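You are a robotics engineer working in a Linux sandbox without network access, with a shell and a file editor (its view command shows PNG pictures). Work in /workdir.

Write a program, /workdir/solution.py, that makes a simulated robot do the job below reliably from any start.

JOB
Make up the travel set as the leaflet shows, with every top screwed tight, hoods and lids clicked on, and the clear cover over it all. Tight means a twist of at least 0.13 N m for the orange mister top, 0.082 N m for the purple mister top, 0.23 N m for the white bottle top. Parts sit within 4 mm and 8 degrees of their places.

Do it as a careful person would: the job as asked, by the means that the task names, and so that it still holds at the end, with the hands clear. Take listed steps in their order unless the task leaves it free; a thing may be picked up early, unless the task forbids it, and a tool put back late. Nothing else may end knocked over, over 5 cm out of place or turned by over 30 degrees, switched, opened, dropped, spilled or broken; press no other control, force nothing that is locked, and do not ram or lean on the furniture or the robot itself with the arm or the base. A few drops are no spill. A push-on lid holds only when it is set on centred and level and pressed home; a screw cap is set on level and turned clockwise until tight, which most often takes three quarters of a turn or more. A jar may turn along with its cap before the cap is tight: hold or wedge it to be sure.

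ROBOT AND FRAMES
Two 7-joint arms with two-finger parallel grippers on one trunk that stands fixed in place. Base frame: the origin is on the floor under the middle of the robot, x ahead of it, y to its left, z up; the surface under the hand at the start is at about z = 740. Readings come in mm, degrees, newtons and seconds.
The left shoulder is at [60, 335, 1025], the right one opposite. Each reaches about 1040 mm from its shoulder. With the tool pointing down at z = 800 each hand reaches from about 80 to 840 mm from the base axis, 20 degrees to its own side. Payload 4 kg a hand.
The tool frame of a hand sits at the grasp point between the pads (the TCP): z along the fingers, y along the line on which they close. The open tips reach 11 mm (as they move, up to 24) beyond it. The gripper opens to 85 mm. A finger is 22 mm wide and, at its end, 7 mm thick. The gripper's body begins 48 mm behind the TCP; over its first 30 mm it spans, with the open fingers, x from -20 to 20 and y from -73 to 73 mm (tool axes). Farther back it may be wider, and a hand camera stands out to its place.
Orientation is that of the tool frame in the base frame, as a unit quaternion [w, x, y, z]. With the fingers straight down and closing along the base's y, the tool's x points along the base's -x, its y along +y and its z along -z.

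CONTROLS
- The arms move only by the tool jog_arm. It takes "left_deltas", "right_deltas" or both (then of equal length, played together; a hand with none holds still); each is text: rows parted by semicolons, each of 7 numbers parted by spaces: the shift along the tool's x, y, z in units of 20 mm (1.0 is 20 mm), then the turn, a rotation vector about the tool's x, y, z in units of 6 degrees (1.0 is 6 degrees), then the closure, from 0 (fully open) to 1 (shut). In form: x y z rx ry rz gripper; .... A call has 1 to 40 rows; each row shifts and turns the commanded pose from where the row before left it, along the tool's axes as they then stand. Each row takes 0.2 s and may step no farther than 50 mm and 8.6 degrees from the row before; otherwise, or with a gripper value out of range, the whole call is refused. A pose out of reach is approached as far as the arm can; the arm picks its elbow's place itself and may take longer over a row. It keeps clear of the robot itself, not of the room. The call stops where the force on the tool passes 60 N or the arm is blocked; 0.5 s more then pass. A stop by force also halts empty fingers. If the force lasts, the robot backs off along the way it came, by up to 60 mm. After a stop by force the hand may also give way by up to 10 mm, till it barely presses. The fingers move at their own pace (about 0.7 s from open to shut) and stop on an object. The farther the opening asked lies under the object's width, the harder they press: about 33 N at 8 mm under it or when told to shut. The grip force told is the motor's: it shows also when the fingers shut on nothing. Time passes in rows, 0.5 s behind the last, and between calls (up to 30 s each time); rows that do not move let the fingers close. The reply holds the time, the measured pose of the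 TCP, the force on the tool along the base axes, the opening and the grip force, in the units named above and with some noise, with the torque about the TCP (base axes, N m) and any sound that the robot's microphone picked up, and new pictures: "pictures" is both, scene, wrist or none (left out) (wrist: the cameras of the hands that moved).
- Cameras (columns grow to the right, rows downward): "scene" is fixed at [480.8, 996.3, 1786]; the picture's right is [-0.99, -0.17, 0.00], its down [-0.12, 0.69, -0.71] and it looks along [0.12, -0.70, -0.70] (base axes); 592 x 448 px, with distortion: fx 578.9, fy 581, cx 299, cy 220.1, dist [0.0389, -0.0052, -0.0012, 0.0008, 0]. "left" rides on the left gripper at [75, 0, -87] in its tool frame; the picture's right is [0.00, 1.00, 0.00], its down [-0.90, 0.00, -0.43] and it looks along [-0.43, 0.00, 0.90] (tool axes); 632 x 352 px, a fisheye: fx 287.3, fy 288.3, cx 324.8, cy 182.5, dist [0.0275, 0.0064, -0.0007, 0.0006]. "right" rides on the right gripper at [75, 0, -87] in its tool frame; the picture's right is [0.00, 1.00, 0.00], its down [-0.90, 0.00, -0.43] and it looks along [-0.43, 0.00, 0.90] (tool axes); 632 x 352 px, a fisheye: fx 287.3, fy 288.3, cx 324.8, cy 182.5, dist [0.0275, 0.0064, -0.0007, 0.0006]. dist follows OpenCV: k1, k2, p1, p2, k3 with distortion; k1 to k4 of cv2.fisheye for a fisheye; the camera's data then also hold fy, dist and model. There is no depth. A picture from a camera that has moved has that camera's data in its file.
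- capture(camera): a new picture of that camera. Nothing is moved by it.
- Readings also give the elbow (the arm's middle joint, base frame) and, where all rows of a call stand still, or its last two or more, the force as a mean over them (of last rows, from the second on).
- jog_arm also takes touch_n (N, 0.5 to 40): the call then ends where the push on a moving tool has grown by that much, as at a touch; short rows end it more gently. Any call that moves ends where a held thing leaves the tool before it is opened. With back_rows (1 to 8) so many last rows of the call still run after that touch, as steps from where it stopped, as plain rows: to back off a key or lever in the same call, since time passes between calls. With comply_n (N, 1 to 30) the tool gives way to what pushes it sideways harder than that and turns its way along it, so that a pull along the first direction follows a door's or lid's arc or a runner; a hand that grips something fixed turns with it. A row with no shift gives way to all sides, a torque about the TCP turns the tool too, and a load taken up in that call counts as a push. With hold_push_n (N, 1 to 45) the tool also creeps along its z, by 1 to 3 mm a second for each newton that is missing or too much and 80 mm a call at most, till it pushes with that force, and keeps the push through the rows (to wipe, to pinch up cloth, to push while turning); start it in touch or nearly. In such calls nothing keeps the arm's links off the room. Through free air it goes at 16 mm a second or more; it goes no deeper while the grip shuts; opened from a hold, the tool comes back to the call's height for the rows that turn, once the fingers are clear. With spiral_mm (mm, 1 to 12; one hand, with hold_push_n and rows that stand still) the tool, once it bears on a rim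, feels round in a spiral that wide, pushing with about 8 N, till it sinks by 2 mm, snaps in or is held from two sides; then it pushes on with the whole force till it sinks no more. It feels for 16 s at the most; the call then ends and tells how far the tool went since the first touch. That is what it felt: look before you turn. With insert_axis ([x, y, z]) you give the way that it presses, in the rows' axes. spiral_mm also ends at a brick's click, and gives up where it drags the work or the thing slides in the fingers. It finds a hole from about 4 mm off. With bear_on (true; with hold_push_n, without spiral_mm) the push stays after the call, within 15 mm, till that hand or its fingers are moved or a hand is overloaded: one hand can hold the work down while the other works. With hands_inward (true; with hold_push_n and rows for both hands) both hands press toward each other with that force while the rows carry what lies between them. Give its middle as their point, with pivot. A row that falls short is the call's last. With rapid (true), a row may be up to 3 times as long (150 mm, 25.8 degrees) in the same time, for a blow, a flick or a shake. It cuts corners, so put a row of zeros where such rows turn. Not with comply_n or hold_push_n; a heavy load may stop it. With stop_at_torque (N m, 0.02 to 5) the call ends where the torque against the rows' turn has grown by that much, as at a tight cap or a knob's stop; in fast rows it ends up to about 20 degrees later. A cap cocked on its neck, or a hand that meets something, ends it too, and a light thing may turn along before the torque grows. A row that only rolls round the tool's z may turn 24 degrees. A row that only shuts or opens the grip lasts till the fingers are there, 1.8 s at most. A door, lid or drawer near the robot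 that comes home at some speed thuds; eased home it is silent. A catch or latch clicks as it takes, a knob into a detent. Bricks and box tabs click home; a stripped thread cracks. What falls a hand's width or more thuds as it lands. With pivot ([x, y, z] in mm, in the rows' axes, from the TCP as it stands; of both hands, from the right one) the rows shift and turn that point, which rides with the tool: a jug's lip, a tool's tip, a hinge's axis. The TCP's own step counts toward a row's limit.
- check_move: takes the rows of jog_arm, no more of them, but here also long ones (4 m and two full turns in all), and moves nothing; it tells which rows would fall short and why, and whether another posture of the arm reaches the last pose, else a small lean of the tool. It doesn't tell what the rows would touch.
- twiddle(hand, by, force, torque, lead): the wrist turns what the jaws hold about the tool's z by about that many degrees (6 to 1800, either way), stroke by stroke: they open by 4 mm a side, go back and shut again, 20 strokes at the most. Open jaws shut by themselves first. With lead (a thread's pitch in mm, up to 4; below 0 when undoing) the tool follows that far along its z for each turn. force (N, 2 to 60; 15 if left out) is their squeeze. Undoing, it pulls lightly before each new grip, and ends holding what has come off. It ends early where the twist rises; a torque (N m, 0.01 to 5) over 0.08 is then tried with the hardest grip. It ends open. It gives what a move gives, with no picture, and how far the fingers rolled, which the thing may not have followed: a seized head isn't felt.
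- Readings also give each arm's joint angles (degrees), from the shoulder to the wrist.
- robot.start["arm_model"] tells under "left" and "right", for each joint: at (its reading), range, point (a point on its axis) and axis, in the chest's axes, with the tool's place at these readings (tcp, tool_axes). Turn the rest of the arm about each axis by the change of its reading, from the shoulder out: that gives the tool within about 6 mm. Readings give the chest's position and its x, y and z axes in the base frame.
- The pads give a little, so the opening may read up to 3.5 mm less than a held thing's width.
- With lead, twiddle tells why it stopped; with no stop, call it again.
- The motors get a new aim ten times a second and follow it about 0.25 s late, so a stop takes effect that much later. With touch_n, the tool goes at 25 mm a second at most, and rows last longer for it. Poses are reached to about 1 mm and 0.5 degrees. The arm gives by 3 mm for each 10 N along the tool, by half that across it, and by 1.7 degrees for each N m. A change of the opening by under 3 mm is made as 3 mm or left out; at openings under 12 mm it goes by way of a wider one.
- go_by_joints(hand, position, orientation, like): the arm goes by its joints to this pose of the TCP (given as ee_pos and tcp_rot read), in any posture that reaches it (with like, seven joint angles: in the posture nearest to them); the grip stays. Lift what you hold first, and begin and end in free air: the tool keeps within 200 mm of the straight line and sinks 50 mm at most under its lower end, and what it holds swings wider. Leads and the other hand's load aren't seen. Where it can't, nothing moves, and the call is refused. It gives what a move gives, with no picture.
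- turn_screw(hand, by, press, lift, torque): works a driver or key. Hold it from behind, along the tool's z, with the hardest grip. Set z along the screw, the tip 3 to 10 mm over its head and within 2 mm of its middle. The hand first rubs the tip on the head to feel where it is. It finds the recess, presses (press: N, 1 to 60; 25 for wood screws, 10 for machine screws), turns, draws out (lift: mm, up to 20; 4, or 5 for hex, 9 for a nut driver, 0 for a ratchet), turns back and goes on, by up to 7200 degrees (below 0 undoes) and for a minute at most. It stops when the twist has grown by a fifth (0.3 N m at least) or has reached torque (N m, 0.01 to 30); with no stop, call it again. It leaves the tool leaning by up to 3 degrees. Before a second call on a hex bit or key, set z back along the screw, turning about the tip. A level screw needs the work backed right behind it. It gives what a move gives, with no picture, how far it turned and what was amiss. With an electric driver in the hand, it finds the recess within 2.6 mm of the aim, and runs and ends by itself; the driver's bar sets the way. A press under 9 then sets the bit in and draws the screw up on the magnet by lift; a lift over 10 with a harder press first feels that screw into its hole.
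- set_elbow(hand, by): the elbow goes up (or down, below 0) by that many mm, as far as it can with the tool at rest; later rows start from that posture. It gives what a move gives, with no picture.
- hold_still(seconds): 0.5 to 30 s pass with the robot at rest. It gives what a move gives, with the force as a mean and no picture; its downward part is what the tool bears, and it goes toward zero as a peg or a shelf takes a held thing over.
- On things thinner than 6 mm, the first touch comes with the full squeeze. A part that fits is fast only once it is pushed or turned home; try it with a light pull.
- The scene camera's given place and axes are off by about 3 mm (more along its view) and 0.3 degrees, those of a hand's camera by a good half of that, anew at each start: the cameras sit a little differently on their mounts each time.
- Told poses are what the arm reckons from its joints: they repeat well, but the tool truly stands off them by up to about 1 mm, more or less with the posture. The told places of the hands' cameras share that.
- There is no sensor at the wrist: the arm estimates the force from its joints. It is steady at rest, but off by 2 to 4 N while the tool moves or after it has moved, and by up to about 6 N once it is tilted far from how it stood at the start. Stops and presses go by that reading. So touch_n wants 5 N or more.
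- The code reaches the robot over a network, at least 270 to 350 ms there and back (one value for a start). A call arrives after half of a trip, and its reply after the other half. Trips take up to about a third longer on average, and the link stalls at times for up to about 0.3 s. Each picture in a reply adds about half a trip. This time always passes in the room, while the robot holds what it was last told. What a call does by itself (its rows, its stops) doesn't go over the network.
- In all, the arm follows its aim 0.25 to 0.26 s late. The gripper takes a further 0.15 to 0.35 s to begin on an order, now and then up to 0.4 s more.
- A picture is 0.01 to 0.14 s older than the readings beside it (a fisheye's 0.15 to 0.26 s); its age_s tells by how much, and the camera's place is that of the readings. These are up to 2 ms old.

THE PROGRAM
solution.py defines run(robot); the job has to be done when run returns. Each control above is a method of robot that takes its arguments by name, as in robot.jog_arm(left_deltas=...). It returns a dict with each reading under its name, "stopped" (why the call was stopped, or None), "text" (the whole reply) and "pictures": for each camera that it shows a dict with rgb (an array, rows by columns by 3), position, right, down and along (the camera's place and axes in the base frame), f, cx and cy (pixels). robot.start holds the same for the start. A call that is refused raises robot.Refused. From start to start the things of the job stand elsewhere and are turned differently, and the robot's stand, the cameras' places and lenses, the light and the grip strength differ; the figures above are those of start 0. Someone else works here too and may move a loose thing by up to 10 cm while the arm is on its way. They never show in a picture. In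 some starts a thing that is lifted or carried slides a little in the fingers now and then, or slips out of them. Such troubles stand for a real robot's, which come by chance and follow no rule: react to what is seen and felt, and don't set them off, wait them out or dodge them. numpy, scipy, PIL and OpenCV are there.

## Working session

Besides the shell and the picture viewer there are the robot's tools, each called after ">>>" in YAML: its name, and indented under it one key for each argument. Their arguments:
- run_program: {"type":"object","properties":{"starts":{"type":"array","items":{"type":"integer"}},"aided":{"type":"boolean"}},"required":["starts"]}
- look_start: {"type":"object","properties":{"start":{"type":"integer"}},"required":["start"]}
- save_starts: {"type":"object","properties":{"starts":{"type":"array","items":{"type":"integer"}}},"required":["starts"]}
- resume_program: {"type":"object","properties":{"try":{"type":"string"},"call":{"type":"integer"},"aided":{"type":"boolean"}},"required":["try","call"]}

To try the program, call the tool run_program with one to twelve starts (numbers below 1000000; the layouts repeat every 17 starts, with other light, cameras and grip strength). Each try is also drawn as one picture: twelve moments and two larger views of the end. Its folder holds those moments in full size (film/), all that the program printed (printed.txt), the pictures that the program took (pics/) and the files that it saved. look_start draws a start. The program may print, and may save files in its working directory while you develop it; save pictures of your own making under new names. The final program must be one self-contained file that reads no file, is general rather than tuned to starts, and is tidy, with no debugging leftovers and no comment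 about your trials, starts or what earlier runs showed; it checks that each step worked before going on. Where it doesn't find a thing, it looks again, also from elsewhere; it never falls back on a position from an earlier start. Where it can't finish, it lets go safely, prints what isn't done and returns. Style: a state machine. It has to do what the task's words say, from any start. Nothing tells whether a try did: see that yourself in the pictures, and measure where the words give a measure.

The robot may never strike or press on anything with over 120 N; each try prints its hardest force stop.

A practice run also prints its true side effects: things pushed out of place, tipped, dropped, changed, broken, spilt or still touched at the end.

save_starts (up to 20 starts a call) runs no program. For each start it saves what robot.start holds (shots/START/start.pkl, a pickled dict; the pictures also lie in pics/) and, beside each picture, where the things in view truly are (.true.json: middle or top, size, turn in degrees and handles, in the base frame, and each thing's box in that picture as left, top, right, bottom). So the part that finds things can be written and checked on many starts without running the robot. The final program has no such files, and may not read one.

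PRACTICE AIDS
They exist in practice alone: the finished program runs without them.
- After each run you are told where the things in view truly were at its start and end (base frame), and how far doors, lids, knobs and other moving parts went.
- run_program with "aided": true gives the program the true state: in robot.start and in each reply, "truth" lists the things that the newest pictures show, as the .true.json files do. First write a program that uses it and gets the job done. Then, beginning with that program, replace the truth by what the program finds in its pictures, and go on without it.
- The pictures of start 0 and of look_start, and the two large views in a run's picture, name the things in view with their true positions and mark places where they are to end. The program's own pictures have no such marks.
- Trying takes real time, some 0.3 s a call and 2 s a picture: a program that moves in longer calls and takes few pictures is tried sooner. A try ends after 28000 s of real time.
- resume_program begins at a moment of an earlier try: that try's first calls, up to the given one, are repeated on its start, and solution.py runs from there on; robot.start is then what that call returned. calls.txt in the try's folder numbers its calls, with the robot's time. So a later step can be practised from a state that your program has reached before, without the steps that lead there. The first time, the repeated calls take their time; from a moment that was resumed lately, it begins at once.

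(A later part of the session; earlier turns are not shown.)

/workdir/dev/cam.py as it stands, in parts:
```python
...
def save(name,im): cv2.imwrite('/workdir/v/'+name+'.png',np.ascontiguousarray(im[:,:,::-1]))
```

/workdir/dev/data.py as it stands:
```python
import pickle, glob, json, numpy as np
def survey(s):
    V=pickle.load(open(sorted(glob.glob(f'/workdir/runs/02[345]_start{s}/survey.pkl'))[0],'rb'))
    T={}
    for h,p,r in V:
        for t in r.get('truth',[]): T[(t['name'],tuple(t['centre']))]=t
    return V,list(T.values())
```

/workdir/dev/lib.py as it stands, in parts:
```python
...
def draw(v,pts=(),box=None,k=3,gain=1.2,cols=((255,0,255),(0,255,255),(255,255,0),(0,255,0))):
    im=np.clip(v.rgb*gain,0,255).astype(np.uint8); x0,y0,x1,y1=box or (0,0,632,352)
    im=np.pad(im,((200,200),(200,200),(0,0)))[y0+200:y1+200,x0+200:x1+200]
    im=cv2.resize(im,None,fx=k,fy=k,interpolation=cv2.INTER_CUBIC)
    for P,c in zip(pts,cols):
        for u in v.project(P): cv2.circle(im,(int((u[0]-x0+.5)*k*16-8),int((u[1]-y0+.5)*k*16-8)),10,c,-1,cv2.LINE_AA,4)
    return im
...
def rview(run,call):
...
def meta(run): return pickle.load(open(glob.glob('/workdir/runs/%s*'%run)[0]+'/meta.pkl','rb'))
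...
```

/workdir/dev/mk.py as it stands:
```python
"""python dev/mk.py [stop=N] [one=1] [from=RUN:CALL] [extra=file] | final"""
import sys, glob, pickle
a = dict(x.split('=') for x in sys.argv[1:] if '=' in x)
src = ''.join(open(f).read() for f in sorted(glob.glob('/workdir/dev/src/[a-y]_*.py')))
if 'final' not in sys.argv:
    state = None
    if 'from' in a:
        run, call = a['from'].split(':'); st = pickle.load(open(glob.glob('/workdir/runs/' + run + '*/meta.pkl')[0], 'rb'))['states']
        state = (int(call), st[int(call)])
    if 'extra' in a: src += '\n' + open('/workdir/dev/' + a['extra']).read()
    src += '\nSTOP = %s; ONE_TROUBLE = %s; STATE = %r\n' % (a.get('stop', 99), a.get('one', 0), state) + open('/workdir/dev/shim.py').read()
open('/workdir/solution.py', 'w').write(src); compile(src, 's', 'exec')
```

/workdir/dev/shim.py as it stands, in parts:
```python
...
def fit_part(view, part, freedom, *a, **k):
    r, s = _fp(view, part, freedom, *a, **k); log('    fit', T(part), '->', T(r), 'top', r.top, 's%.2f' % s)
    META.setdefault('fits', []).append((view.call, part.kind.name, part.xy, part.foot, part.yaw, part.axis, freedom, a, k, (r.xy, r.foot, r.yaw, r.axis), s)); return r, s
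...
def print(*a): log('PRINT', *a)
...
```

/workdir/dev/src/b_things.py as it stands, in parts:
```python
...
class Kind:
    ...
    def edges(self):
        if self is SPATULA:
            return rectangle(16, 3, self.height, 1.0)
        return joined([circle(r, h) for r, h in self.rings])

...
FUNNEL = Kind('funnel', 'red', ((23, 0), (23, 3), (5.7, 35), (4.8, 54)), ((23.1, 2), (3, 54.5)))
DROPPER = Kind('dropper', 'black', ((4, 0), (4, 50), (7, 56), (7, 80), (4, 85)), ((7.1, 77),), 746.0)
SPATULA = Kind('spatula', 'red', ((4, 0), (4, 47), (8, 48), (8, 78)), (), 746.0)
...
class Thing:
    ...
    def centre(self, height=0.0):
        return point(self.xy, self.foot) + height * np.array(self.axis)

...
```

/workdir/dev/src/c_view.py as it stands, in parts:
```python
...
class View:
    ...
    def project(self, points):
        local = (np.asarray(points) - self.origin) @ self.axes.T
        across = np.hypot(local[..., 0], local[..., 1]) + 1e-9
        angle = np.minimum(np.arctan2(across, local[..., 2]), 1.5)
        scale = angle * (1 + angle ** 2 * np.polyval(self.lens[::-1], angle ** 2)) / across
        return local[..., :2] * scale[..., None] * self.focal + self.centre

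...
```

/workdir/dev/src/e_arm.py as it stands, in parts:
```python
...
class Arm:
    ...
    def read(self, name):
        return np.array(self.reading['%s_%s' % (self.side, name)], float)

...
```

```bash
cd /workdir; cut -c1-200 runs/033_start0/log.txt | grep -v "truth" | awk '/== screw/{s=1} /== check/{s=0} !(s && /  \. /)' | head -220
```

```text
 367 == choose white bottle top at well 4
 367     plan right white bot(572.0,-244.0,740.0 y0.0 ax0.0,0.0) take 10 leave 23 lean 37 None
 367 == approach white bottle top at well 4
 368   . jog r 1010s [767.2   31.25 949.82] h27.6 l37.0 r-0.0 F [0.5, 0.5, 0.1] o 49.5 0.0 J   
 369   . go_ r 1015s [ 572.35 -243.78  949.94] h10.0 l37.2 r0.2 F [-0.7, 2.0, -1.3] o 49.5 0.2 J [-36  26 -60 120  78  26 -71]  
 370   . jog r 1017s [ 572.35 -243.78  949.94] h10.0 l37.2 r0.2 F [-0.7, 2.1, -1.4] o 39.6 0.1 J   
 371   . jog r 1020s [ 570.49 -243.3   786.  ] h10.0 l36.9 r-0.3 F [0.1, 1.6, -0.2] o 39.6 0.2 J   
 371     fit white bot(572.5,-243.5,740.0 y0.0 ax0.0,0.0) -> white bot(572.2,-243.8,740.0 y-0.0 ax-0.0,-0.0) top [ 572.22 -243.83  762.02] s0.88
 371 == grip white bottle top at well 4
 372   . jog r 1021s [ 571.59 -243.2   781.8 ] h10.0 l36.9 r-0.3 F [0.2, 1.4, -0.5] o 39.6 0.2 J   
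 373   . jog r 1023s [ 571.19 -243.2   758.8 ] h10.0 l36.9 r-0.3 F [-1.0, 0.8, -0.7] o 39.6 0.0 J  {'touch_n': 8} 
 374   . jog r 1025s [ 570.99 -243.2   758.8 ] h10.0 l36.9 r-0.3 F [-1.0, 0.7, -0.8] o 26.7 26.9 J   
 374 == aim white bottle top at well 4
 375   . jog r 1026s [ 570.69 -243.56  788.5 ] h10.0 l36.9 r0.1 F [2.1, 1.7, -1.7] o 26.7 27.4 J   
 376   . jog r 1031s [727.88 -43.68 858.17] h23.5 l36.6 r0.2 F [0.0, 1.6, -0.6] o 26.7 27.8 J   
 377   . jog r 1032s [727.68 -44.08 858.27] h23.5 l36.6 r0.2 F [-0.1, 1.6, -0.7] o 26.7 27.5 J   
 377     fit white bot(728.7,-43.8,839.5 y13.5 ax0.0,0.6) -> white bot(728.5,-44.0,839.5 y13.5 ax0.0,0.6) top [728.5  -43.77 861.54] s0.82
 377     case case(737.0,33.5,740.0 y-96.4 ax0.0,0.0) s0.93
 377     fit yellow bo(761.1,-29.5,748.0 y-96.2 ax0.0,0.0) -> yellow bo(760.9,-29.6,747.9 y-96.2 ax-0.3,0.4) top [760.54 -29.11 833.94] s0.89
 377 == insert white bottle top at well 4
 378   . jog r 1034s [759.68 -28.18 857.87] h23.5 l36.6 r0.2 F [1.4, 1.1, -0.4] o 26.7 27.4 J   
 379   . jog r 1036s [759.52 -29.47 858.23] h23.6 l37.1 r-0.2 F [1.0, 2.5, -1.3] o 26.7 27.4 J   
 380   . jog r 1037s [759.54 -28.59 855.54] h23.5 l37.2 r-0.1 F [2.2, 2.6, 0.8] o 26.7 27.7 J   
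 381   . jog r 1038s [759.66 -29.59 855.45] h23.5 l36.5 r0.2 F [1.4, 2.2, -0.9] o 26.7 27.4 J   
 382   . jog r 1040s [759.42 -29.17 855.13] h23.6 l37.1 r-0.2 F [1.1, 2.1, 1.6] o 26.7 27.9 J   
 383   . jog r 1042s [760.26 -29.78 843.95] h23.5 l37.3 r-0.1 F [1.3, 1.8, 3.4] o 26.7 27.1 J  {'touch_n': 6} 
 383 == release white bottle top at well 4
 384   . jog r 1043s [759.76 -29.68 840.35] h23.5 l37.3 r-0.1 F [1.1, 1.1, -0.6] o 34.0 0.0 J   
 385   . jog r 1045s [760.26 -30.07 870.96] h23.5 l37.3 r-0.2 F [-0.4, -0.5, 0.6] o 34.0 0.1 J   
 385 == fasten white bottle top at well 4
 385 == screw white bottle top at well 4
 389     case case(736.5,33.7,740.0 y-96.3 ax0.0,0.0) s0.90
 396     fit white bot(760.8,-29.4,825.0 y-96.4 ax0.0,0.0) -> white bot(762.1,-30.0,824.9 y-96.4 ax0.0,0.0) top [762.12 -29.99 846.95] s0.63
 399     stroke 0 twist -0.04 [0.11 0.5  4.15]
 401     stroke 40 twist -0.04 [0.37 0.16 3.83]
 403     stroke 80 twist -0.04 [-0.05  0.06  4.38]
 405     stroke 120 twist -0.02 [ 0.37 -0.18  3.1 ]
 407     stroke 160 twist -0.09 [-0.02 -0.39  3.46]
 409     stroke 200 twist 0.02 [0.94 0.43 4.4 ]
 411     stroke 240 twist -0.02 [ 0.08 -0.17  3.89]
 413     stroke 280 twist -0.07 [0.17 0.01 3.72]
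 415     stroke 320 twist -0.02 [0.64 0.16 3.9 ]
 417     stroke 360 twist -0.13 [0.54 0.06 3.95]
 419     stroke 400 twist 0.13 [ 0.52 -0.08  4.45]
 421     stroke 440 twist 0.36 [0.67 1.7  3.45]
 423     stroke 480 twist 0.32 [0.5  1.54 4.1 ]
 429 == check white bottle top at well 4
 430   . jog r 1196s [760.61 -30.6  899.71] h23.4 l36.9 r-0.2 F [0.8, -0.2, 0.6] o 50.2 0.0 J   
 430     case case(738.1,32.5,740.0 y-96.3 ax0.0,0.0) s0.93
 430     fit white bot(762.3,-30.5,821.0 y-96.4 ax0.0,0.0) -> white bot(762.0,-30.5,821.0 y-96.4 ax-0.0,0.0) top [761.95 -30.48 843.04] s0.84
 430 PRINT done: white bottle top at well 4
 430 == choose white bottle top at well 5
 430     plan right white bot(600.0,-320.0,740.0 y0.0 ax0.0,0.0) take 2 leave 19 lean 37 None
 430 == approach white bottle top at well 5
 431   . jog r 1199s [760.4  -30.66 950.59] h23.4 l36.8 r0.1 F [1.1, 1.2, -0.9] o 50.2 0.1 J   
 432   . go_ r 1203s [ 600.09 -320.5   950.1 ] h1.7 l36.8 r0.1 F [1.4, 0.7, 0.9] o 50.2 0.1 J [-42  29 -59 116  76  27 -68]  
 433   . jog r 1204s [ 600.09 -320.6   950.1 ] h1.7 l36.8 r0.1 F [1.5, 0.8, 0.9] o 39.9 0.0 J   
 434   . jog r 1207s [ 600.53 -319.28  785.53] h1.7 l37.1 r-0.0 F [0.2, -0.6, 0.5] o 39.9 0.0 J   
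 434     fit white bot(598.5,-320.5,740.0 y0.0 ax0.0,0.0) -> white bot(598.7,-320.9,740.0 y-0.0 ax0.0,0.0) top [ 598.69 -320.9   762.03] s0.90
 434 == grip white bottle top at well 5
 435   . jog r 1209s [ 598.73 -319.91  781.93] h1.6 l37.1 r0.0 F [0.3, 2.3, -0.9] o 39.9 0.0 J   
 436   . jog r 1211s [ 599.33 -320.68  758.73] h1.7 l37.1 r-0.0 F [0.4, 0.9, -0.2] o 39.9 0.0 J  {'touch_n': 8} 
 437   . jog r 1213s [ 599.33 -320.71  759.13] h1.6 l37.1 r0.0 F [0.3, 1.0, -0.3] o 26.7 32.2 J   
 437 == aim white bottle top at well 5
 438   . jog r 1215s [ 598.93 -320.71  788.93] h1.6 l37.1 r0.0 F [1.1, 0.5, -1.6] o 26.7 32.6 J   
 439   . jog r 1219s [ 722.61 -101.37  859.02] h19.4 l37.0 r-0.2 F [1.2, 0.5, -1.7] o 26.7 32.1 J   
 440   . jog r 1220s [ 722.61 -101.87  859.42] h19.4 l37.0 r-0.2 F [1.3, 0.5, -1.7] o 26.7 32.6 J   
 440     fit white bot(722.0,-102.0,840.3 y17.8 ax0.1,-0.2) -> white bot(722.3,-102.0,840.4 y17.8 ax0.1,-0.2) top [ 722.33 -102.06  862.37] s0.76
 440     case case(737.6,33.2,740.0 y-96.3 ax0.0,0.0) s0.93
 440     fit pink bott(755.3,-89.5,748.0 y-96.1 ax0.0,0.0) -> pink bott(755.3,-89.6,748.0 y-96.1 ax0.2,0.1) top [755.65 -89.51 833.99] s0.79
 440 == insert white bottle top at well 5
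 441   . jog r 1222s [755.11 -89.37 859.32] h19.4 l37.0 r-0.2 F [0.9, 0.0, 0.7] o 26.7 32.6 J   
 442   . jog r 1224s [755.01 -89.37 855.72] h19.4 l37.0 r-0.2 F [0.5, 1.4, -1.1] o 26.7 32.4 J   
 443   . jog r 1225s [755.41 -89.27 856.12] h19.4 l37.0 r-0.2 F [2.3, 1.2, -1.5] o 26.7 33.0 J   
 444   . jog r 1226s [756.45 -89.84 855.73] h19.4 l37.1 r0.3 F [0.5, 0.4, -0.8] o 26.7 32.5 J   
 445   . jog r 1228s [756.51 -89.57 854.72] h19.4 l37.0 r-0.2 F [3.6, 2.3, -0.4] o 26.7 32.5 J   
 446   . jog r 1229s [756.01 -88.77 855.92] h19.4 l37.0 r-0.2 F [1.7, 0.0, 1.1] o 26.7 32.5 J   
 447   . jog r 1230s [756.04 -89.02 855.63] h19.5 l37.1 r0.2 F [0.2, 1.7, 0.5] o 26.7 32.6 J   
 448   . jog r 1232s [756.06 -89.52 844.25] h19.5 l37.2 r0.2 F [1.6, 0.9, 3.9] o 26.7 32.7 J  {'touch_n': 6} 
 448 == release white bottle top at well 5
 449   . jog r 1234s [755.84 -89.52 844.13] h19.5 l37.1 r0.2 F [2.2, 1.5, -0.1] o 33.7 0.2 J   
 450   . jog r 1236s [755.74 -89.11 871.73] h19.6 l37.1 r0.3 F [1.2, -0.3, -1.0] o 33.7 0.0 J   
 450 == fasten white bottle top at well 5
 450 == screw white bottle top at well 5
 454     case case(737.4,33.4,740.0 y-96.2 ax0.0,0.0) s0.80
 460     fit white bot(755.4,-89.3,825.0 y-96.3 ax0.0,0.0) -> white bot(755.9,-90.5,825.2 y-96.3 ax0.0,-0.0) top [755.88 -90.53 847.2 ] s0.73
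 463     stroke 0 twist -0.08 [0.16 0.3  3.65]
 465     stroke 40 twist -0.07 [-0.07 -0.04  3.43]
 467     stroke 80 twist 0.02 [ 0.27 -0.17  3.3 ]
 469     stroke 120 twist -0.07 [-0.26 -0.38  3.31]
 471     stroke 160 twist -0.01 [-0.2  -0.48  3.13]
 473     stroke 200 twist -0.07 [0.79 0.75 4.41]
 475     stroke 240 twist -0.06 [ 0.09 -0.53  3.78]
 477     stroke 280 twist -0.17 [ 0.37 -0.04  4.01]
 479     stroke 320 twist -0.01 [-0.05  0.05  3.14]
 481     stroke 360 twist -0.11 [0.56 0.48 3.93]
 483     stroke 400 twist 0.04 [0.25 0.2  3.4 ]
 485     stroke 440 twist 0.17 [0.47 0.86 4.13]
 487     stroke 480 twist 0.44 [1.15 2.63 3.57]
 489     stroke 520 twist 0.34 [0.95 2.74 3.98]
 495 == check white bottle top at well 5
 496   . jog r 1391s [755.71 -88.99 900.62] h19.4 l37.0 r-0.0 F [1.3, 2.7, -2.0] o 49.5 0.1 J   
 496     case case(739.0,31.9,740.0 y-96.3 ax0.0,0.0) s0.94
 496     fit white bot(756.7,-90.7,821.0 y-96.3 ax0.0,0.0) -> white bot(756.0,-90.3,821.0 y-96.3 ax-0.0,-0.0) top [755.97 -90.3  843.04] s0.86
 496 PRINT done: white bottle top at well 5
 496 == choose cream pot at well 6
 496     plan left cream pot(584.0,210.0,740.0 y0.0 ax0.0,0.0) take -13 leave -16 lean 25 None
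 496 == approach cream pot at well 6
 497   . jog r 1394s [755.11 -89.39 949.92] h19.4 l37.0 r-0.0 F [0.1, 2.3, -0.6] o 50.2 0.0 J   
 498   . go_ r 1399s [ 399.99 -450.09 1039.99] h-19.9 l10.1 r-0.1 F [2.2, 2.3, -0.5] o 49.5 0.0 J [-93  19 -92 104  24  68 -25]  
 499   . go_ l 1403s [584.53 209.79 950.13] h-13.3 l25.0 r0.2 F [1.5, 1.0, -0.2] o 45.2 0.0 J [-30  36 -65 103  55  46 -46]  
 500   . jog l 1405s [584.33 209.89 950.33] h-13.3 l25.0 r0.2 F [1.5, 1.0, -0.1] o 55.1 0.0 J   
 501   . jog l 1407s [583.22 210.28 793.71] h-13.2 l24.9 r-0.2 F [1.6, 0.4, -1.2] o 55.1 0.0 J   
 501     fit cream pot(583.7,211.7,740.0 y0.0 ax0.0,0.0) -> cream pot(583.1,211.3,740.0 y-0.0 ax0.0,-0.0) top [583.09 211.3  770.03] s0.67
 501 == grip cream pot at well 6
 502   . jog l 1409s [582.52 211.18 789.91] h-13.2 l24.9 r-0.2 F [1.4, 0.0, -0.4] o 55.1 0.1 J   
 503   . jog l 1411s [582.42 212.18 768.01] h-13.4 l24.9 r-0.2 F [2.4, 0.8, -0.3] o 55.1 0.0 J  {'touch_n': 8} 
 504   . jog l 1413s [582.62 211.98 768.91] h-13.2 l24.9 r-0.2 F [2.4, 0.8, 0.0] o 42.2 26.3 J   
 504 == aim cream pot at well 6
 505   . jog l 1414s [582.73 212.01 798.92] h-13.3 l25.0 r0.1 F [2.2, 1.2, -0.9] o 42.2 26.9 J   
 506   . jog l 1417s [668.63 160.69 805.15] h-16.1 l25.3 r-0.1 F [0.4, 0.4, -0.7] o 42.2 26.6 J   
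 507   . jog l 1418s [668.61 161.09 805.14] h-16.1 l25.2 r-0.1 F [0.4, 0.5, -0.7] o 42.2 26.4 J   
 507     fit cream pot(669.4,160.8,776.2 y-2.9 ax-0.3,0.2) -> cream pot(669.5,160.9,776.3 y-2.9 ax-0.2,0.2) top [669.37 160.97 806.35] s0.63
 507     case case(737.1,33.0,740.0 y-96.1 ax0.0,0.0) s0.95
 507 == insert cream pot at well 6
 508   . jog l 1421s [717.11 147.29 804.64] h-16.1 l25.2 r-0.1 F [1.5, 0.3, -0.2] o 42.2 26.5 J   
 509   . jog l 1422s [717.21 147.29 801.64] h-16.1 l25.2 r-0.1 F [2.3, 1.3, -0.2] o 42.2 26.5 J   
 510   . jog l 1424s [716.92 148.18 801.1 ] h-16.2 l24.7 r0.1 F [1.8, -0.4, -0.8] o 42.2 26.8 J   
 511   . jog l 1425s [718.02 147.64 801.14] h-15.6 l25.2 r-0.1 F [0.9, 0.4, -0.2] o 42.2 26.6 J   
 512   . jog l 1426s [717.89 147.97 800.73] h-16.2 l25.1 r0.1 F [1.0, -1.0, -0.9] o 42.2 26.3 J   
 513   . jog l 1428s [717.47 147.6  801.22] h-16.1 l25.0 r-0.0 F [1.4, 1.3, -0.3] o 42.2 26.3 J   
 514   . jog l 1430s [717.79 147.3  786.73] h-16.1 l25.1 r-0.1 F [0.3, 0.0, 3.0] o 42.2 26.4 J  {'touch_n': 6} 
 514 == release cream pot at well 6
 515   . jog l 1432s [717.12 147.89 783.2 ] h-16.0 l24.7 r0.1 F [1.8, -0.2, -0.5] o 49.5 0.1 J   
 516   . jog l 1434s [717.22 147.99 813.9 ] h-16.0 l24.7 r0.1 F [2.1, 0.6, -1.4] o 49.5 0.0 J   
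 516 == check cream pot at well 6
 517   . jog l 1435s [716.82 147.59 900.2 ] h-16.0 l24.7 r0.1 F [2.5, 0.3, -0.5] o 49.2 0.1 J   
 518   . jog l 1438s [717.97 147.15 899.83] h-15.7 l37.1 r-0.1 F [2.9, 0.7, -0.1] o 65.7 0.1 J   
 518     case case(736.9,32.7,740.0 y-96.1 ax0.0,0.0) s0.91
 518     fit cream pot(718.1,147.4,758.0 y-96.1 ax0.0,0.0) -> cream pot(718.3,147.7,758.0 y-96.1 ax0.0,-0.0) top [718.29 147.74 787.99] s0.69
 518 PRINT done: cream pot at well 6
 518 == choose cream pot at well 7
 518     plan left cream pot(542.0,114.0,740.0 y0.0 ax0.0,0.0) take -25 leave -5 lean 25 None
 518 == approach cream pot at well 7
 519   . jog l 1440s [717.55 147.95 949.21] h-15.7 l37.0 r-0.1 F [2.7, 0.6, -1.1] o 65.7 0.1 J   
 520   . go_ l 1442s [541.88 114.25 950.46] h-24.6 l25.4 r0.0 F [1.5, 0.1, -0.5] o 65.3 0.1 J [-20  35 -67 105  56  45 -47]  
 521   . jog l 1444s [542.14 114.26 950.34] h-24.6 l25.2 r0.1 F [1.6, -0.3, -0.6] o 55.4 0.0 J   
 522   . jog l 1447s [541.13 113.91 792.99] h-24.6 l24.6 r0.1 F [1.5, 0.1, -0.5] o 55.4 0.1 J   
 522     fit cream pot(542.7,115.7,740.0 y0.0 ax0.0,0.0) -> cream pot(542.5,115.6,740.0 y-0.0 ax0.0,-0.0) top [542.53 115.64 770.03] s0.68
 522 == grip cream pot at well 7
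 523   . jog l 1448s [541.13 116.01 789.89] h-24.6 l24.6 r0.1 F [1.6, 0.0, -0.1] o 55.4 0.1 J   
 524   . jog l 1450s [542.01 116.04 789.52] h-24.6 l24.9 r-0.2 F [1.5, 1.4, -0.4] o 55.4 0.0 J   
 525   . jog l 1452s [542.31 115.64 767.52] h-24.6 l24.9 r-0.2 F [1.4, 0.4, -0.3] o 55.1 0.0 J  {'touch_n': 8} 
 526   . jog l 1454s [542.4  115.71 767.92] h-24.7 l24.9 r-0.1 F [1.4, 0.4, -0.2] o 41.9 32.4 J   
 526 == aim cream pot at well 7
 527   . jog l 1455s [542.41 116.04 798.22] h-24.6 l24.9 r-0.2 F [1.9, 0.4, -0.2] o 41.9 32.1 J   
 528   . jog l 1458s [657.9   87.03 804.1 ] h-5.4 l24.7 r-0.0 F [2.6, 0.8, 0.3] o 41.9 32.1 J   
 529   . jog l 1460s [658.1   87.01 804.2 ] h-5.4 l24.7 r0.1 F [2.7, 0.8, 0.2] o 41.9 33.0 J   
 529     fit cream pot(658.1,86.9,776.3 y19.3 ax0.2,0.2) -> cream pot(658.1,86.9,776.4 y19.3 ax0.3,0.2) top [658.3   86.98 806.4 ] s0.62
 529     case case(737.2,32.9,740.0 y-96.1 ax0.0,0.0) s0.92
 529 == insert cream pot at well 7
 530   . jog l 1462s [711.3   81.71 803.5 ] h-5.4 l24.7 r0.1 F [2.6, 0.1, -0.2] o 41.9 32.1 J   
 531   . jog l 1464s [711.3   81.83 800.3 ] h-5.4 l24.7 r-0.0 F [1.9, -0.1, 0.0] o 41.9 32.2 J   
 532   . jog l 1466s [711.82  81.52 785.71] h-5.5 l24.9 r-0.0 F [0.8, 0.5, 3.9] o 41.9 32.2 J  {'touch_n': 6} 
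 532 == release cream pot at well 7
 533   . jog l 1468s [711.63  81.35 785.71] h-5.4 l24.9 r-0.1 F [2.3, 0.1, -0.2] o 50.2 0.0 J   
 534   . jog l 1470s [711.33  81.95 812.51] h-5.4 l24.9 r-0.1 F [1.3, 0.0, -1.9] o 50.2 0.1 J   
 534 == check cream pot at well 7
 535   . jog l 1471s [711.34  82.86 900.32] h-5.5 l25.0 r0.3 F [1.4, 0.3, -1.0] o 50.2 0.1 J   
 536   . jog l 1473s [710.93  82.86 899.82] h-21.1 l37.1 r0.2 F [2.5, 0.7, -0.5] o 66.0 0.0 J   
 536     case case(737.5,33.3,740.0 y-96.1 ax0.0,0.0) s0.89
 536     fit cream pot(711.5,82.3,758.0 y-96.1 ax0.0,0.0) -> cream pot(711.8,81.8,758.0 y-96.1 ax0.0,0.0) top [711.78  81.78 788.01] s0.83
 536 PRINT done: cream pot at well 7
 536 == choose pot lid at well 6
 536     plan left pot lid(734.0,276.0,740.0 y0.0 ax0.0,0.0) take -5 leave -16 lean 25 None
 536 == approach pot lid at well 6
 537   . jog l 1476s [711.23  82.96 950.22] h-21.1 l37.1 r0.2 F [2.1, 0.2, -0.3] o 66.0 0.0 J   
 538   . go_ l 1478s [733.62 275.83 950.21] h-4.9 l24.9 r0.2 F [2.7, 0.6, -0.7] o 66.0 0.1 J [-24  50 -59  75  56  57 -35]  
 539   . jog l 1480s [733.52 275.83 950.21] h-4.9 l24.9 r0.2 F [2.7, 0.7, -0.7] o 58.1 0.0 J   
 540   . jog l 1482s [734.95 276.52 774.32] h-4.9 l24.9 r-0.3 F [1.4, -0.1, -0.8] o 58.1 0.1 J   
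 540     fit pot lid(732.5,276.5,740.0 y0.0 ax0.0,0.0) -> pot lid(732.8,276.7,740.0 y-0.0 ax0.0,-0.0) top [732.81 276.66 751.02] s0.76
 540 == grip pot lid at well 6
 541   . jog l 1484s [733.65 277.22 771.42] h-4.9 l24.9 r-0.3 F [2.6, 0.6, 0.3] o 58.1 0.0 J   
 542   . jog l 1486s [733.63 277.52 756.51] h-4.9 l24.8 r-0.3 F [2.0, 0.7, 0.8] o 58.1 0.1 J  {'touch_n': 8} 
 543   . jog l 1488s [733.75 277.47 757.12] h-5.3 l25.0 r-0.2 F [1.9, 0.3, 0.6] o 44.9 32.3 J   
 543 == aim pot lid at well 6
 544   . jog l 1489s [733.75 277.57 786.92] h-5.0 l25.0 r-0.1 F [2.2, 0.5, -1.0] o 44.9 32.7 J   
 545   . jog l 1492s [669.42 161.75 811.04] h-15.4 l25.2 r-0.0 F [3.1, 0.7, -0.4] o 44.9 33.0 J   
 546   . jog l 1494s [669.42 161.95 810.74] h-15.4 l25.2 r-0.0 F [3.1, 0.7, -0.3] o 44.9 32.8 J   
 546     fit pot lid(668.6,162.1,793.6 y-10.1 ax-0.1,0.3) -> pot lid(668.3,162.1,793.7 y-10.1 ax0.0,0.2) top [668.31 162.16 804.72] s0.80
 546     case case(737.2,33.0,740.0 y-96.2 ax0.0,0.0) s0.92
 546     fit cream pot(718.4,147.7,758.0 y-96.1 ax0.0,0.0) -> cream pot(718.5,147.7,758.1 y-96.1 ax0.4,0.5) top [718.75 147.97 788.08] s0.67
 546 == insert pot lid at well 6
 547   . jog l 1496s [719.62 147.25 810.14] h-15.4 l25.2 r-0.0 F [1.2, 0.8, -0.1] o 44.9 33.0 J   
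 548   . jog l 1498s [719.04 147.   807.05] h-15.9 l25.3 r-0.0 F [1.8, -0.1, -0.1] o 44.9 32.1 J   
 549   . jog l 1499s [720.74 147.71 807.45] h-15.8 l25.3 r-0.0 F [2.2, 1.4, -0.1] o 44.9 32.7 J   
 550   . jog l 1500s [719.34 147.61 807.85] h-15.8 l25.3 r-0.0 F [0.9, 1.6, -0.7] o 44.9 31.8 J   
 551   . jog l 1502s [719.92 148.03 807.64] h-15.8 l25.2 r-0.1 F [1.4, 0.7, -0.1] o 44.9 31.8 J   
 552   . jog l 1504s [720.22 147.53 798.34] h-15.8 l25.2 r-0.1 F [0.9, 0.5, 4.0] o 44.9 32.7 J  {'touch_n': 6} 
 552 == press pot lid at well 6
 553   . jog l 1505s [720.26 147.63 798.26] h-15.8 l25.4 r-0.1 F [1.9, 0.2, 6.6] o 44.9 32.7 J   
 554   . jog l 1506s [720.68 147.6  798.07] h-15.8 l25.5 r-0.0 F [0.7, 0.4, 10.5] o 44.9 32.4 J   
 555   . jog l 1508s [720.63 147.52 797.99] h-15.8 l25.7 r-0.2 F [0.1, 0.9, 14.1] o 44.9 32.5 J   
 556   . jog l 1510s [720.89 147.69 797.83] h-15.8 l26.1 r-0.1 F [-0.4, 1.4, 17.7] o 44.9 32.4 J   
 557   . jog l 1511s [720.61 147.16 796.64] h-15.8 l26.2 r-0.0 F [-1.9, 0.2, 20.8] o 44.9 32.7 J   ['heard: snap']
 558   . jog l 1512s [719.74 148.21 797.15] h-15.7 l25.3 r0.0 F [1.8, -1.6, 2.6] o 44.9 32.1 J   
 558 == release pot lid at well 6
 559   . jog l 1514s [719.62 148.07 796.3 ] h-15.8 l24.8 r0.3 F [1.9, 0.2, 0.2] o 52.1 0.1 J   
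 560   . jog l 1515s [720.12 148.47 826.8 ] h-15.8 l24.8 r0.3 F [1.9, 0.2, -1.0] o 52.1 0.0 J   
 560 == check pot lid at well 6
 561   . jog l 1517s [720.08 148.08 899.72] h-15.8 l24.9 r-0.3 F [1.9, 0.7, -0.9] o 52.1 0.0 J   
 562   . jog l 1519s [718.39 147.29 898.93] h-16.0 l37.1 r-0.5 F [2.4, 0.4, -0.4] o 68.0 0.0 J   
 562     case case(737.7,32.8,740.0 y-96.1 ax0.0,0.0) s0.92
 562     fit pot lid(718.8,147.4,779.0 y-96.2 ax0.0,0.0) -> pot lid(719.2,148.0,779.1 y-96.2 ax-0.0,-0.0) top [719.16 147.97 790.06] s0.82
 562 PRINT done: pot lid at well 6
 562 == choose pot lid at well 7
 562     plan left pot lid(640.0,290.0,740.0 y0.0 ax0.0,0.0) take 12 leave -37 lean 25 None
 562 == approach pot lid at well 7
 563   . jog l 1522s [718.74 147.43 950.41] h-15.8 l37.0 r0.1 F [2.8, 0.8, -0.8] o 68.0 0.0 J   
 564   . go_ l 1524s [640.01 290.6  949.94] h11.5 l25.2 r0.1 F [2.2, -0.1, 0.0] o 68.0 0.1 J [-26  37 -56  94  58  52 -62]  
```

```bash
cd /workdir && cut -c1-230 runs/033_start0/log.txt | sed -n '/^ 576/,$p' ; python - <<'EOF'
exec(open('/workdir/dev/lib.py').read())
v=rview('033',633)
save('a',draw(v,k=2,gain=1.1))
EOF
```

```text
 576   . jog l 1547s [711.06  82.42 806.91] h-37.3 l24.8 r-0.5 F [1.1, -0.5, -1.1] o 44.9 32.3 J   
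 577   . jog l 1549s [710.4   82.1  808.62] h-37.3 l25.0 r0.2 F [0.9, 0.2, -0.4] o 44.9 32.5 J   
 578   . jog l 1550s [710.8   82.21 807.69] h-36.9 l24.6 r-0.0 F [1.5, 1.1, 0.1] o 44.9 32.6 J   
 579   . jog l 1552s [711.52  82.01 798.5 ] h-36.9 l24.7 r-0.1 F [1.1, 0.9, 3.8] o 44.9 32.6 J  {'touch_n': 6} 
 579 == press pot lid at well 7
 580   . jog l 1553s [711.5   81.96 798.44] h-36.8 l25.2 r-0.1 F [0.4, 0.7, 7.5] o 44.9 33.0 J   
 581   . jog l 1555s [711.59  81.75 798.24] h-36.9 l25.2 r-0.1 F [-1.0, 1.3, 11.3] o 44.9 31.6 J   
 582   . jog l 1556s [711.46  81.74 798.27] h-36.8 l25.5 r-0.2 F [0.0, 0.2, 13.5] o 44.9 32.8 J   
 583   . jog l 1558s [711.58  81.63 798.08] h-36.9 l25.6 r-0.3 F [-1.3, 1.0, 17.4] o 44.9 32.4 J   
 584   . jog l 1559s [711.61  81.49 798.1 ] h-37.0 l25.9 r-0.3 F [-2.3, 1.1, 21.0] o 44.9 32.4 J   
 585   . jog l 1561s [711.66  81.48 797.92] h-36.9 l26.1 r-0.3 F [-2.3, 2.1, 23.7] o 44.9 32.9 J   
 586   . jog l 1562s [711.38  81.89 796.63] h-36.9 l26.2 r-0.4 F [-3.5, 2.5, 27.2] o 44.9 32.5 J   ['heard: snap']
 587   . jog l 1564s [711.17  82.06 797.13] h-36.9 l25.1 r-0.1 F [0.8, 1.0, 3.0] o 44.9 32.5 J   
 587 == release pot lid at well 7
 588   . jog l 1565s [710.67  82.06 795.93] h-36.9 l25.1 r-0.1 F [1.8, 1.1, -0.4] o 51.5 0.2 J   
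 589   . jog l 1567s [710.48  83.38 825.53] h-36.9 l25.0 r-0.2 F [0.8, 1.3, -1.2] o 51.5 0.1 J   
 589 == check pot lid at well 7
 590   . jog l 1568s [711.    82.46 901.3 ] h-36.9 l24.8 r0.1 F [0.2, 0.2, -1.1] o 51.5 0.0 J   
 591   . jog l 1571s [712.43  81.65 900.62] h-21.2 l37.1 r0.2 F [3.1, 1.5, -0.2] o 67.7 0.0 J   
 591     truth travel case [738, 33] y-96 t0 [740, 770]
 591     case case(737.7,32.9,740.0 y-96.1 ax0.0,0.0) s0.88
 591     fit pot lid(711.7,81.9,779.0 y-96.2 ax0.0,0.0) -> pot lid(712.4,81.9,779.1 y-96.2 ax-0.0,0.0) top [712.38  81.88 790.07] s0.76
 591 PRINT done: pot lid at well 7
 591 == choose funnel at well 8
 591     plan left funnel(564.0,290.0,740.0 y0.0 ax0.0,0.0) take -5 leave -26 lean 25 None
 591 == approach funnel at well 8
 592   . jog l 1574s [711.93  81.75 949.72] h-21.2 l37.1 r0.2 F [2.6, 0.1, -0.6] o 67.7 0.1 J   
 593   . go_ l 1576s [563.79 290.35 950.34] h-5.3 l25.2 r-0.1 F [2.5, -0.5, -0.4] o 67.7 0.0 J [-43  32 -68 109  55  43 -47]  
 594   . jog l 1578s [564.07 290.05 950.23] h-5.3 l25.1 r-0.1 F [2.5, -0.5, -0.4] o 23.8 0.0 J   
 594     truth travel case [738, 33] y-96 t0 [740, 770]; travel funnel [563, 290] y-107 t0 [740, 794]
 595   . jog l 1581s [563.42 289.17 817.71] h-4.9 l24.8 r-0.0 F [2.2, 1.4, -0.3] o 23.8 0.0 J   
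 595     truth travel case [738, 33] y-96 t0 [740, 770]; travel funnel [563, 290] y-107 t0 [740, 794]
 595     fit funnel(564.0,290.0,740.0 y0.0 ax0.0,0.0) -> funnel(562.2,289.7,740.0 y-0.0 ax0.0,-0.0) top [562.21 289.74 794.01] s0.65
 595 == grip funnel at well 8
 596   . jog l 1582s [561.82 288.97 813.61] h-4.9 l24.8 r-0.0 F [1.8, 0.6, 1.1] o 23.8 0.1 J   
 597   . jog l 1584s [561.18 288.87 791.19] h-4.9 l24.6 r-0.0 F [2.5, 0.9, -0.5] o 23.8 0.1 J  {'touch_n': 8} 
 598   . jog l 1586s [561.32 288.97 791.51] h-4.9 l24.8 r-0.0 F [2.5, 1.0, -0.2] o 11.2 28.4 J   
 598 == aim funnel at well 8
 599   . jog l 1587s [561.72 288.97 821.51] h-4.9 l24.8 r-0.0 F [2.6, 1.6, -0.9] o 11.2 28.4 J   
 600   . jog l 1591s [650.15  41.16 827.73] h-26.3 l25.0 r-0.0 F [2.1, 0.2, -0.9] o 11.2 28.3 J   
 601   . jog l 1592s [650.25  41.16 828.13] h-26.3 l25.0 r-0.0 F [2.7, -0.1, -1.0] o 11.2 28.6 J   
 601     truth travel case [738, 33] y-96 t0 [740, 770]; travel funnel [652, 40] y-129 t0 [776, 831]
 601     fit funnel(651.1,40.7,776.6 y-21.4 ax-0.2,0.1) -> funnel(651.5,40.9,776.6 y-21.4 ax0.3,-0.2) top [651.82  40.76 830.64] s0.84
 601     case case(737.4,33.1,740.0 y-96.1 ax0.0,0.0) s0.89
 601 == insert funnel at well 8
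 602   . jog l 1595s [703.05  15.38 827.88] h-26.5 l25.7 r0.0 F [1.4, 0.6, -0.5] o 11.2 28.5 J   
 603   . jog l 1596s [703.25  14.69 825.18] h-26.3 l25.6 r0.1 F [2.7, 0.9, -0.1] o 11.2 28.2 J   
 604   . jog l 1598s [702.93  14.99 823.53] h-26.3 l25.1 r0.3 F [1.2, 0.1, -0.4] o 11.2 28.1 J   
 605   . jog l 1600s [703.45  15.56 809.55] h-26.4 l25.2 r0.4 F [0.7, 2.4, 3.6] o 11.2 28.1 J  {'touch_n': 6} 
 605 == release funnel at well 8
 606   . jog l 1602s [703.33  15.49 809.53] h-26.3 l25.1 r0.3 F [2.1, 1.3, -1.0] o 18.2 0.1 J   
 607   . jog l 1603s [703.81  15.39 837.04] h-26.3 l25.2 r-0.3 F [2.0, 1.1, -0.4] o 18.2 0.1 J   
 607 == check funnel at well 8
 608   . jog l 1605s [703.39  15.24 899.65] h-26.4 l25.2 r-0.1 F [1.8, 0.4, -1.2] o 18.2 0.0 J   
 609   . jog l 1607s [703.79  14.25 899.98] h-26.7 l36.7 r0.2 F [2.3, 0.6, 0.1] o 34.0 0.1 J   
 609     truth travel case [738, 33] y-96 t0 [740, 770]; travel funnel [705, 15] y-130 t0 [758, 812]
 609     case case(737.2,32.6,740.0 y-96.1 ax0.0,0.0) s0.87
 609     fit funnel(704.0,14.0,758.0 y-96.1 ax0.0,0.0) -> funnel(705.0,15.3,758.0 y-96.1 ax-0.2,-0.6) top [704.81  14.69 812.01] s0.80
 609 PRINT done: funnel at well 8
 609 == choose dropper at well 9
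 609     plan right dropper(725.4,-346.7,746.0 y-114.0 ax0.0,0.0) take -1 leave 25 lean 18 None
 609 == approach dropper at well 9
 610   . jog l 1609s [702.86  14.15 950.12] h-26.8 l37.0 r-0.1 F [1.8, 0.7, -0.4] o 34.0 0.1 J   
 611   . go_ l 1614s [ 399.96  449.91 1040.38] h19.8 l10.0 r-0.0 F [1.6, 0.3, -0.7] o 34.0 0.1 J [-93  20 -93 104  25  68 -26]  
 612   . go_ r 1618s [ 725.3  -347.14  949.88] h-1.1 l17.9 r-0.2 F [2.0, -0.2, 0.1] o 49.5 0.1 J [-26  51 -57  67  49  66 -28]  
 613   . jog r 1620s [ 725.22 -346.74  949.69] h-1.1 l18.1 r-0.2 F [2.4, 0.2, -0.6] o 26.7 0.1 J   
 613     truth travel case [738, 33] y-96 t0 [740, 770]; dropper [725, -347] y-114 t0 [746, 831]
 614   . jog r 1622s [ 725.4  -346.29  855.08] h-0.7 l17.9 r0.2 F [1.2, 3.3, -0.1] o 26.7 0.1 J   
 614     truth travel case [738, 33] y-96 t0 [740, 770]; dropper [725, -347] y-114 t0 [746, 831]
 614     fit dropper(726.4,-346.7,746.0 y-114.0 ax0.0,0.0) -> dropper(728.4,-346.3,746.0 y-114.0 ax0.0,0.0) top [ 728.39 -346.26  830.99] s0.70
 614 == grip dropper at well 9
 615   . jog r 1624s [ 729.1  -346.11  850.98] h-0.6 l17.9 r0.4 F [0.0, 1.3, -1.2] o 26.7 0.0 J   
 616   . jog r 1626s [ 729.3  -345.59  815.18] h-0.6 l17.9 r0.3 F [2.4, 1.7, 0.5] o 26.7 0.2 J  {'touch_n': 8} 
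 617   . jog r 1628s [ 729.3  -345.79  815.88] h-0.6 l17.9 r0.3 F [2.5, 1.6, 0.8] o 13.9 22.9 J   
 617 == aim dropper at well 9
 618   . jog r 1629s [ 729.02 -346.15  845.89] h-0.9 l18.1 r-0.0 F [-0.7, 0.6, 0.0] o 13.9 22.2 J   
 619   . jog r 1634s [668.39 -58.2  845.99] h24.2 l18.0 r0.1 F [0.1, 2.3, 0.2] o 13.9 22.7 J   
 620   . jog r 1635s [668.29 -58.1  845.79] h24.2 l18.0 r0.1 F [0.0, 2.3, 0.0] o 13.9 23.4 J   
 620     truth travel case [738, 33] y-96 t0 [740, 770]; dropper [665, -60] y-89 t1 [776, 861]
 620     fit dropper(667.4,-58.3,775.9 y-89.2 ax0.0,-0.2) -> dropper(667.2,-58.4,775.9 y-89.2 ax0.0,-0.2) top [667.25 -58.61 860.91] s0.13
 620     case case(738.0,33.0,740.0 y-96.2 ax0.0,0.0) s0.91
 620 == insert dropper at well 9
 621   . jog r 1637s [701.09 -43.69 845.49] h24.3 l18.0 r0.1 F [2.0, 2.0, 0.5] o 13.9 23.7 J   
 622   . jog r 1639s [699.19 -43.22 846.49] h24.3 l18.0 r0.2 F [1.8, -0.1, -0.4] o 13.9 22.7 J   
 623   . jog r 1640s [700.09 -43.32 842.79] h24.3 l18.0 r0.2 F [2.4, 2.2, -1.7] o 13.9 23.0 J   
 624   . jog r 1641s [699.18 -43.08 843.1 ] h24.8 l18.2 r-0.2 F [3.3, 2.4, -0.2] o 13.9 23.4 J   
 625   . jog r 1643s [699.79 -42.92 842.19] h24.3 l18.0 r0.2 F [0.8, 1.8, -0.8] o 13.9 22.8 J   
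 626   . jog r 1644s [699.51 -42.47 841.97] h24.8 l17.7 r-0.0 F [0.0, 1.7, 0.0] o 13.9 23.1 J   
 627   . jog r 1646s [699.01 -43.89 842.39] h24.3 l18.1 r0.1 F [1.1, 2.2, 0.2] o 13.9 22.8 J   
 628   . jog r 1647s [700.08 -42.66 842.5 ] h24.9 l18.2 r-0.3 F [0.8, 3.1, -0.9] o 13.9 22.9 J   
 629   . jog r 1651s [700.49 -42.53 817.6 ] h24.8 l18.1 r-0.0 F [1.5, 3.3, 0.7] o 13.9 23.0 J  {'touch_n': 6} ["stopped in row 12 (right hand): the force on the tool changed by as much as was asked; the commanded pose now lies on 
 629 == release dropper at well 9
 630   . jog r 1652s [699.89 -43.13 817.5 ] h24.8 l18.1 r-0.0 F [0.8, 2.2, 0.3] o 20.5 0.1 J   
 631   . jog r 1654s [699.39 -42.43 847.7 ] h24.8 l18.1 r-0.0 F [1.6, 0.6, -0.9] o 20.5 0.1 J   
 631 == check dropper at well 9
 632   . jog r 1655s [699.87 -42.96 899.69] h24.9 l18.0 r0.1 F [1.5, 1.8, -2.6] o 20.5 0.0 J   
 633   . jog r 1658s [699.8  -43.56 900.35] h24.6 l36.5 r0.2 F [0.8, 0.1, -0.4] o 37.6 0.0 J   
 633     truth travel case [738, 33] y-96 t0 [740, 770]; dropper [697, -45] y-88 t2 [748, 833]
 633     case case(737.9,33.0,740.0 y-96.2 ax0.0,0.0) s0.91
 633     fit dropper(698.4,-43.1,748.0 y-96.2 ax0.0,0.0) -> dropper(698.4,-43.1,748.0 y-96.2 ax0.0,0.0) top [698.42 -43.14 833.  ] s0.00
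 633 !! TROUBLE check the dropper does not stand in its place
```

View /workdir/v/a.png

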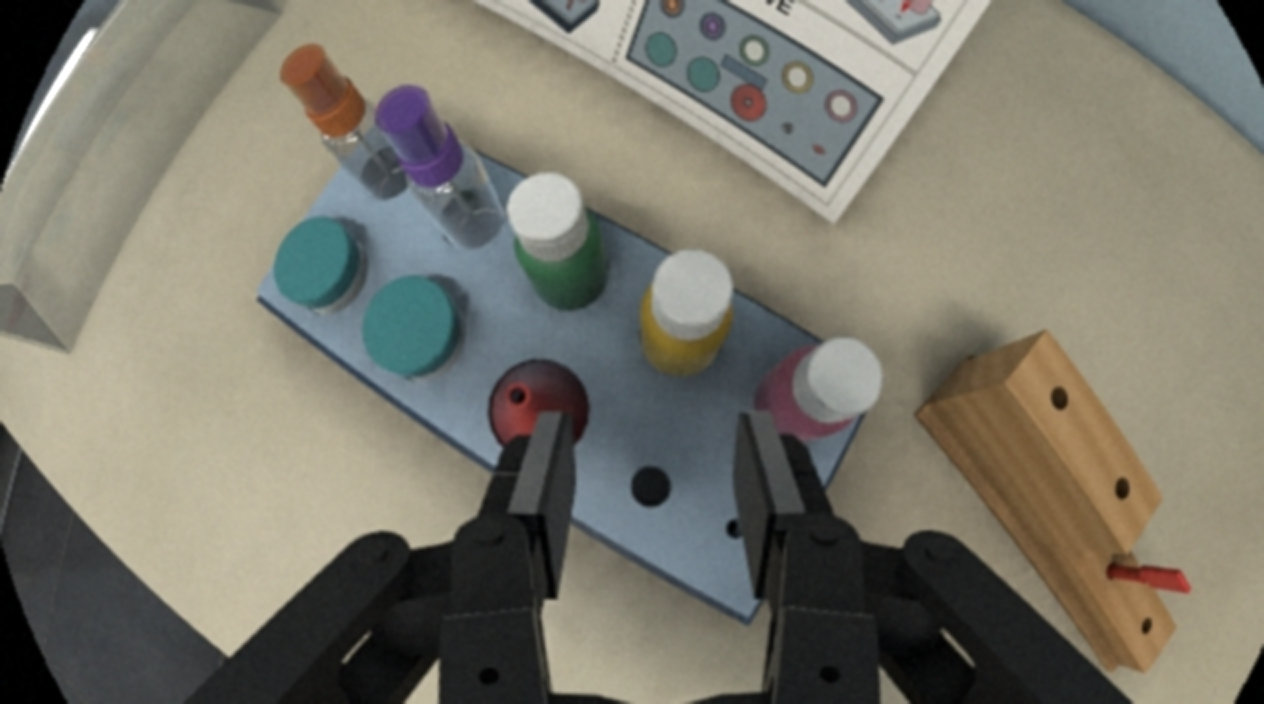

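```bash
cd /workdir && sed -i "s/((4, 0), (4, 50), (7, 56), (7, 80), (4, 85)), ((7.1, 77),)/((4, 0), (4, 50), (7, 56), (7, 78), (5, 81), (2, 85)), ((7.1, 78),)/" dev/src/b_things.py && python - <<'EOF'
exec(open('/workdir/dev/lib.py').read())
ims=[]
for f in meta('033')['fits']:
    call,name,xy,foot,yaw,axis,freedom,a,k,res,s=f
    if name=='dropper':
        v=rview('033',call); r,s=fit_part(v,Thing(DROPPER,xy,foot,yaw,axis),freedom,*a,**k); print(call,r.xy,r.top,s)
        c=v.project(r.top).astype(int); ims.append(draw(v,[r.kind.edges()[0]+r.centre()],(c[0]-60,c[1]-60,c[0]+60,c[1]+60),k=4,gain=2.0))
save('a',np.hstack(ims))
EOF
```

```text
614 [ 725.28 -346.52] [ 725.28 -346.52  831.  ] 0.6420506697434646
620 [667.4  -58.28] [667.46 -58.52 860.91] 0.15069557189941407
633 [695.95 -45.21] [696.06 -45.12 832.98] 0.9138681705181415
```

View /workdir/v/a.png

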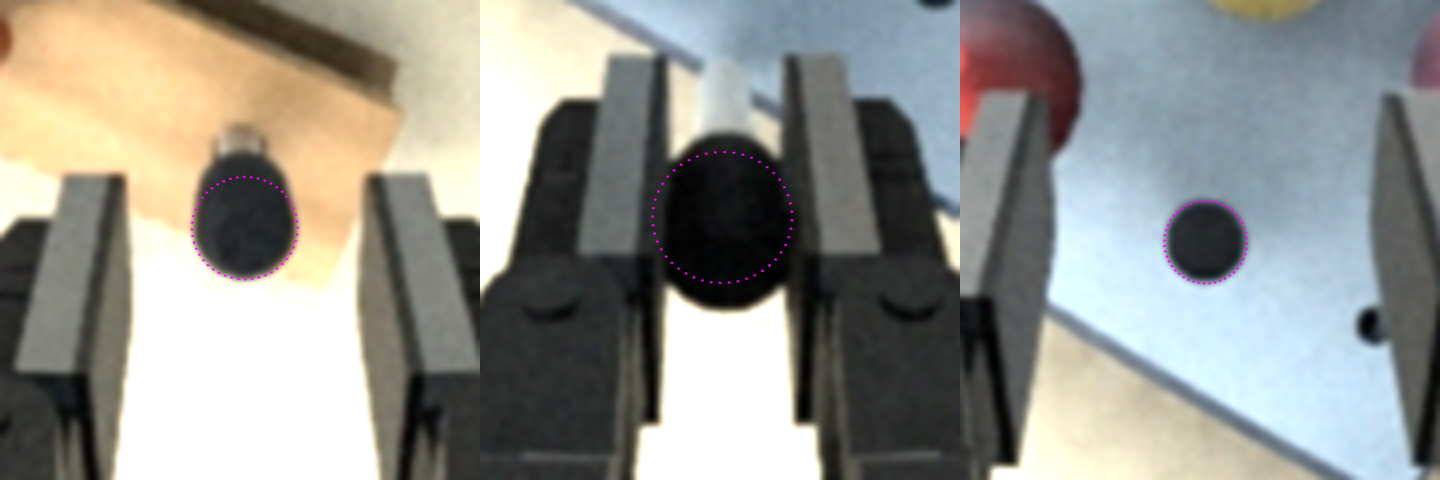

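```bash
cd /workdir && python dev/mk.py one=1 from=033:609
```

```text
(no output)
```

>>> resume_program:
  try: "033_start0"
  call: 609
  aided: true

```text
start 0: the program ran to its end; ended at 1755 s after 61 calls; force stops 0; side effects: kit cover is still touched; picture: runs/034_start0/film.png
truly, at the start (base frame, mm): travel case middle [733.0, 34.0, 755.0], turned -96.0 degrees; mister bottle middle [632.0, -172.0, 785.0], turned -102.0 degrees; mister bottle middle [641.0, -237.0, 785.0], turned -86.0 degrees; green squeeze bottle middle [606.0, 38.0, 783.0], turned -95.0 degrees; yellow squeeze bottle middle [536.0, -132.0, 783.0], turned -110.0 degrees; pink squeeze bottle middle [565.0, -18.0, 783.0], turned -95.0 degrees; cream pot middle [584.0, 211.0, 755.0], turned -81.0 degrees; cream pot middle [543.0, 115.0, 755.0], turned -74.0 degrees; travel funnel middle [563.0, 290.0, 767.0], turned -107.0 degrees; dropper middle [725.0, -347.0, 788.0], turned -114.0 degrees; cream spatula middle [746.0, -301.0, 785.0], turned -114.0 degrees; case cover middle [734.0, 432.0, 806.0], turned -3.0 degrees; orange mister top middle [773.0, -242.0, 803.0], turned -114.0 degrees; orange mister hood middle [652.0, -306.0, 752.0], turned -89.0 degrees; purple mister top middle [796.0, -192.0, 803.0], turned -114.0 degrees; purple mister hood middle [581.0, -367.0, 752.0], turned -70.0 degrees
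truly, at the end (base frame, mm): travel case middle [738.0, 33.0, 755.0], turned -96.0 degrees; mister bottle middle [781.0, 149.0, 793.0], turned -73.0 degrees; mister bottle middle [775.0, 89.0, 793.0], turned -35.0 degrees; green squeeze bottle middle [768.0, 30.0, 791.0], turned -40.0 degrees; yellow squeeze bottle middle [762.0, -30.0, 791.0], turned -95.0 degrees; pink squeeze bottle middle [755.0, -90.0, 791.0], turned -141.0 degrees; cream pot middle [720.0, 148.0, 773.0], turned -84.0 degrees; cream pot middle [711.0, 82.0, 773.0], turned -52.0 degrees; travel funnel middle [705.0, 14.0, 785.0], turned -130.0 degrees; dropper middle [699.0, -43.0, 790.0], turned -89.0 degrees; case cover middle [739.0, 33.0, 937.0], turned -96.0 degrees; orange mister top middle [781.0, 149.0, 809.0], turned -176.0 degrees; orange mister hood middle [781.0, 149.0, 854.0], turned -58.0 degrees; purple mister top middle [775.0, 89.0, 809.0], turned 178.0 degrees; purple mister hood middle [775.0, 89.0, 854.0], turned -75.0 degrees; white bottle top middle [768.0, 30.0, 832.0], turned -142.0 degrees
left | 1 | cpu 3 |  670 !! TROUBLE aim the case is not to be seen
```

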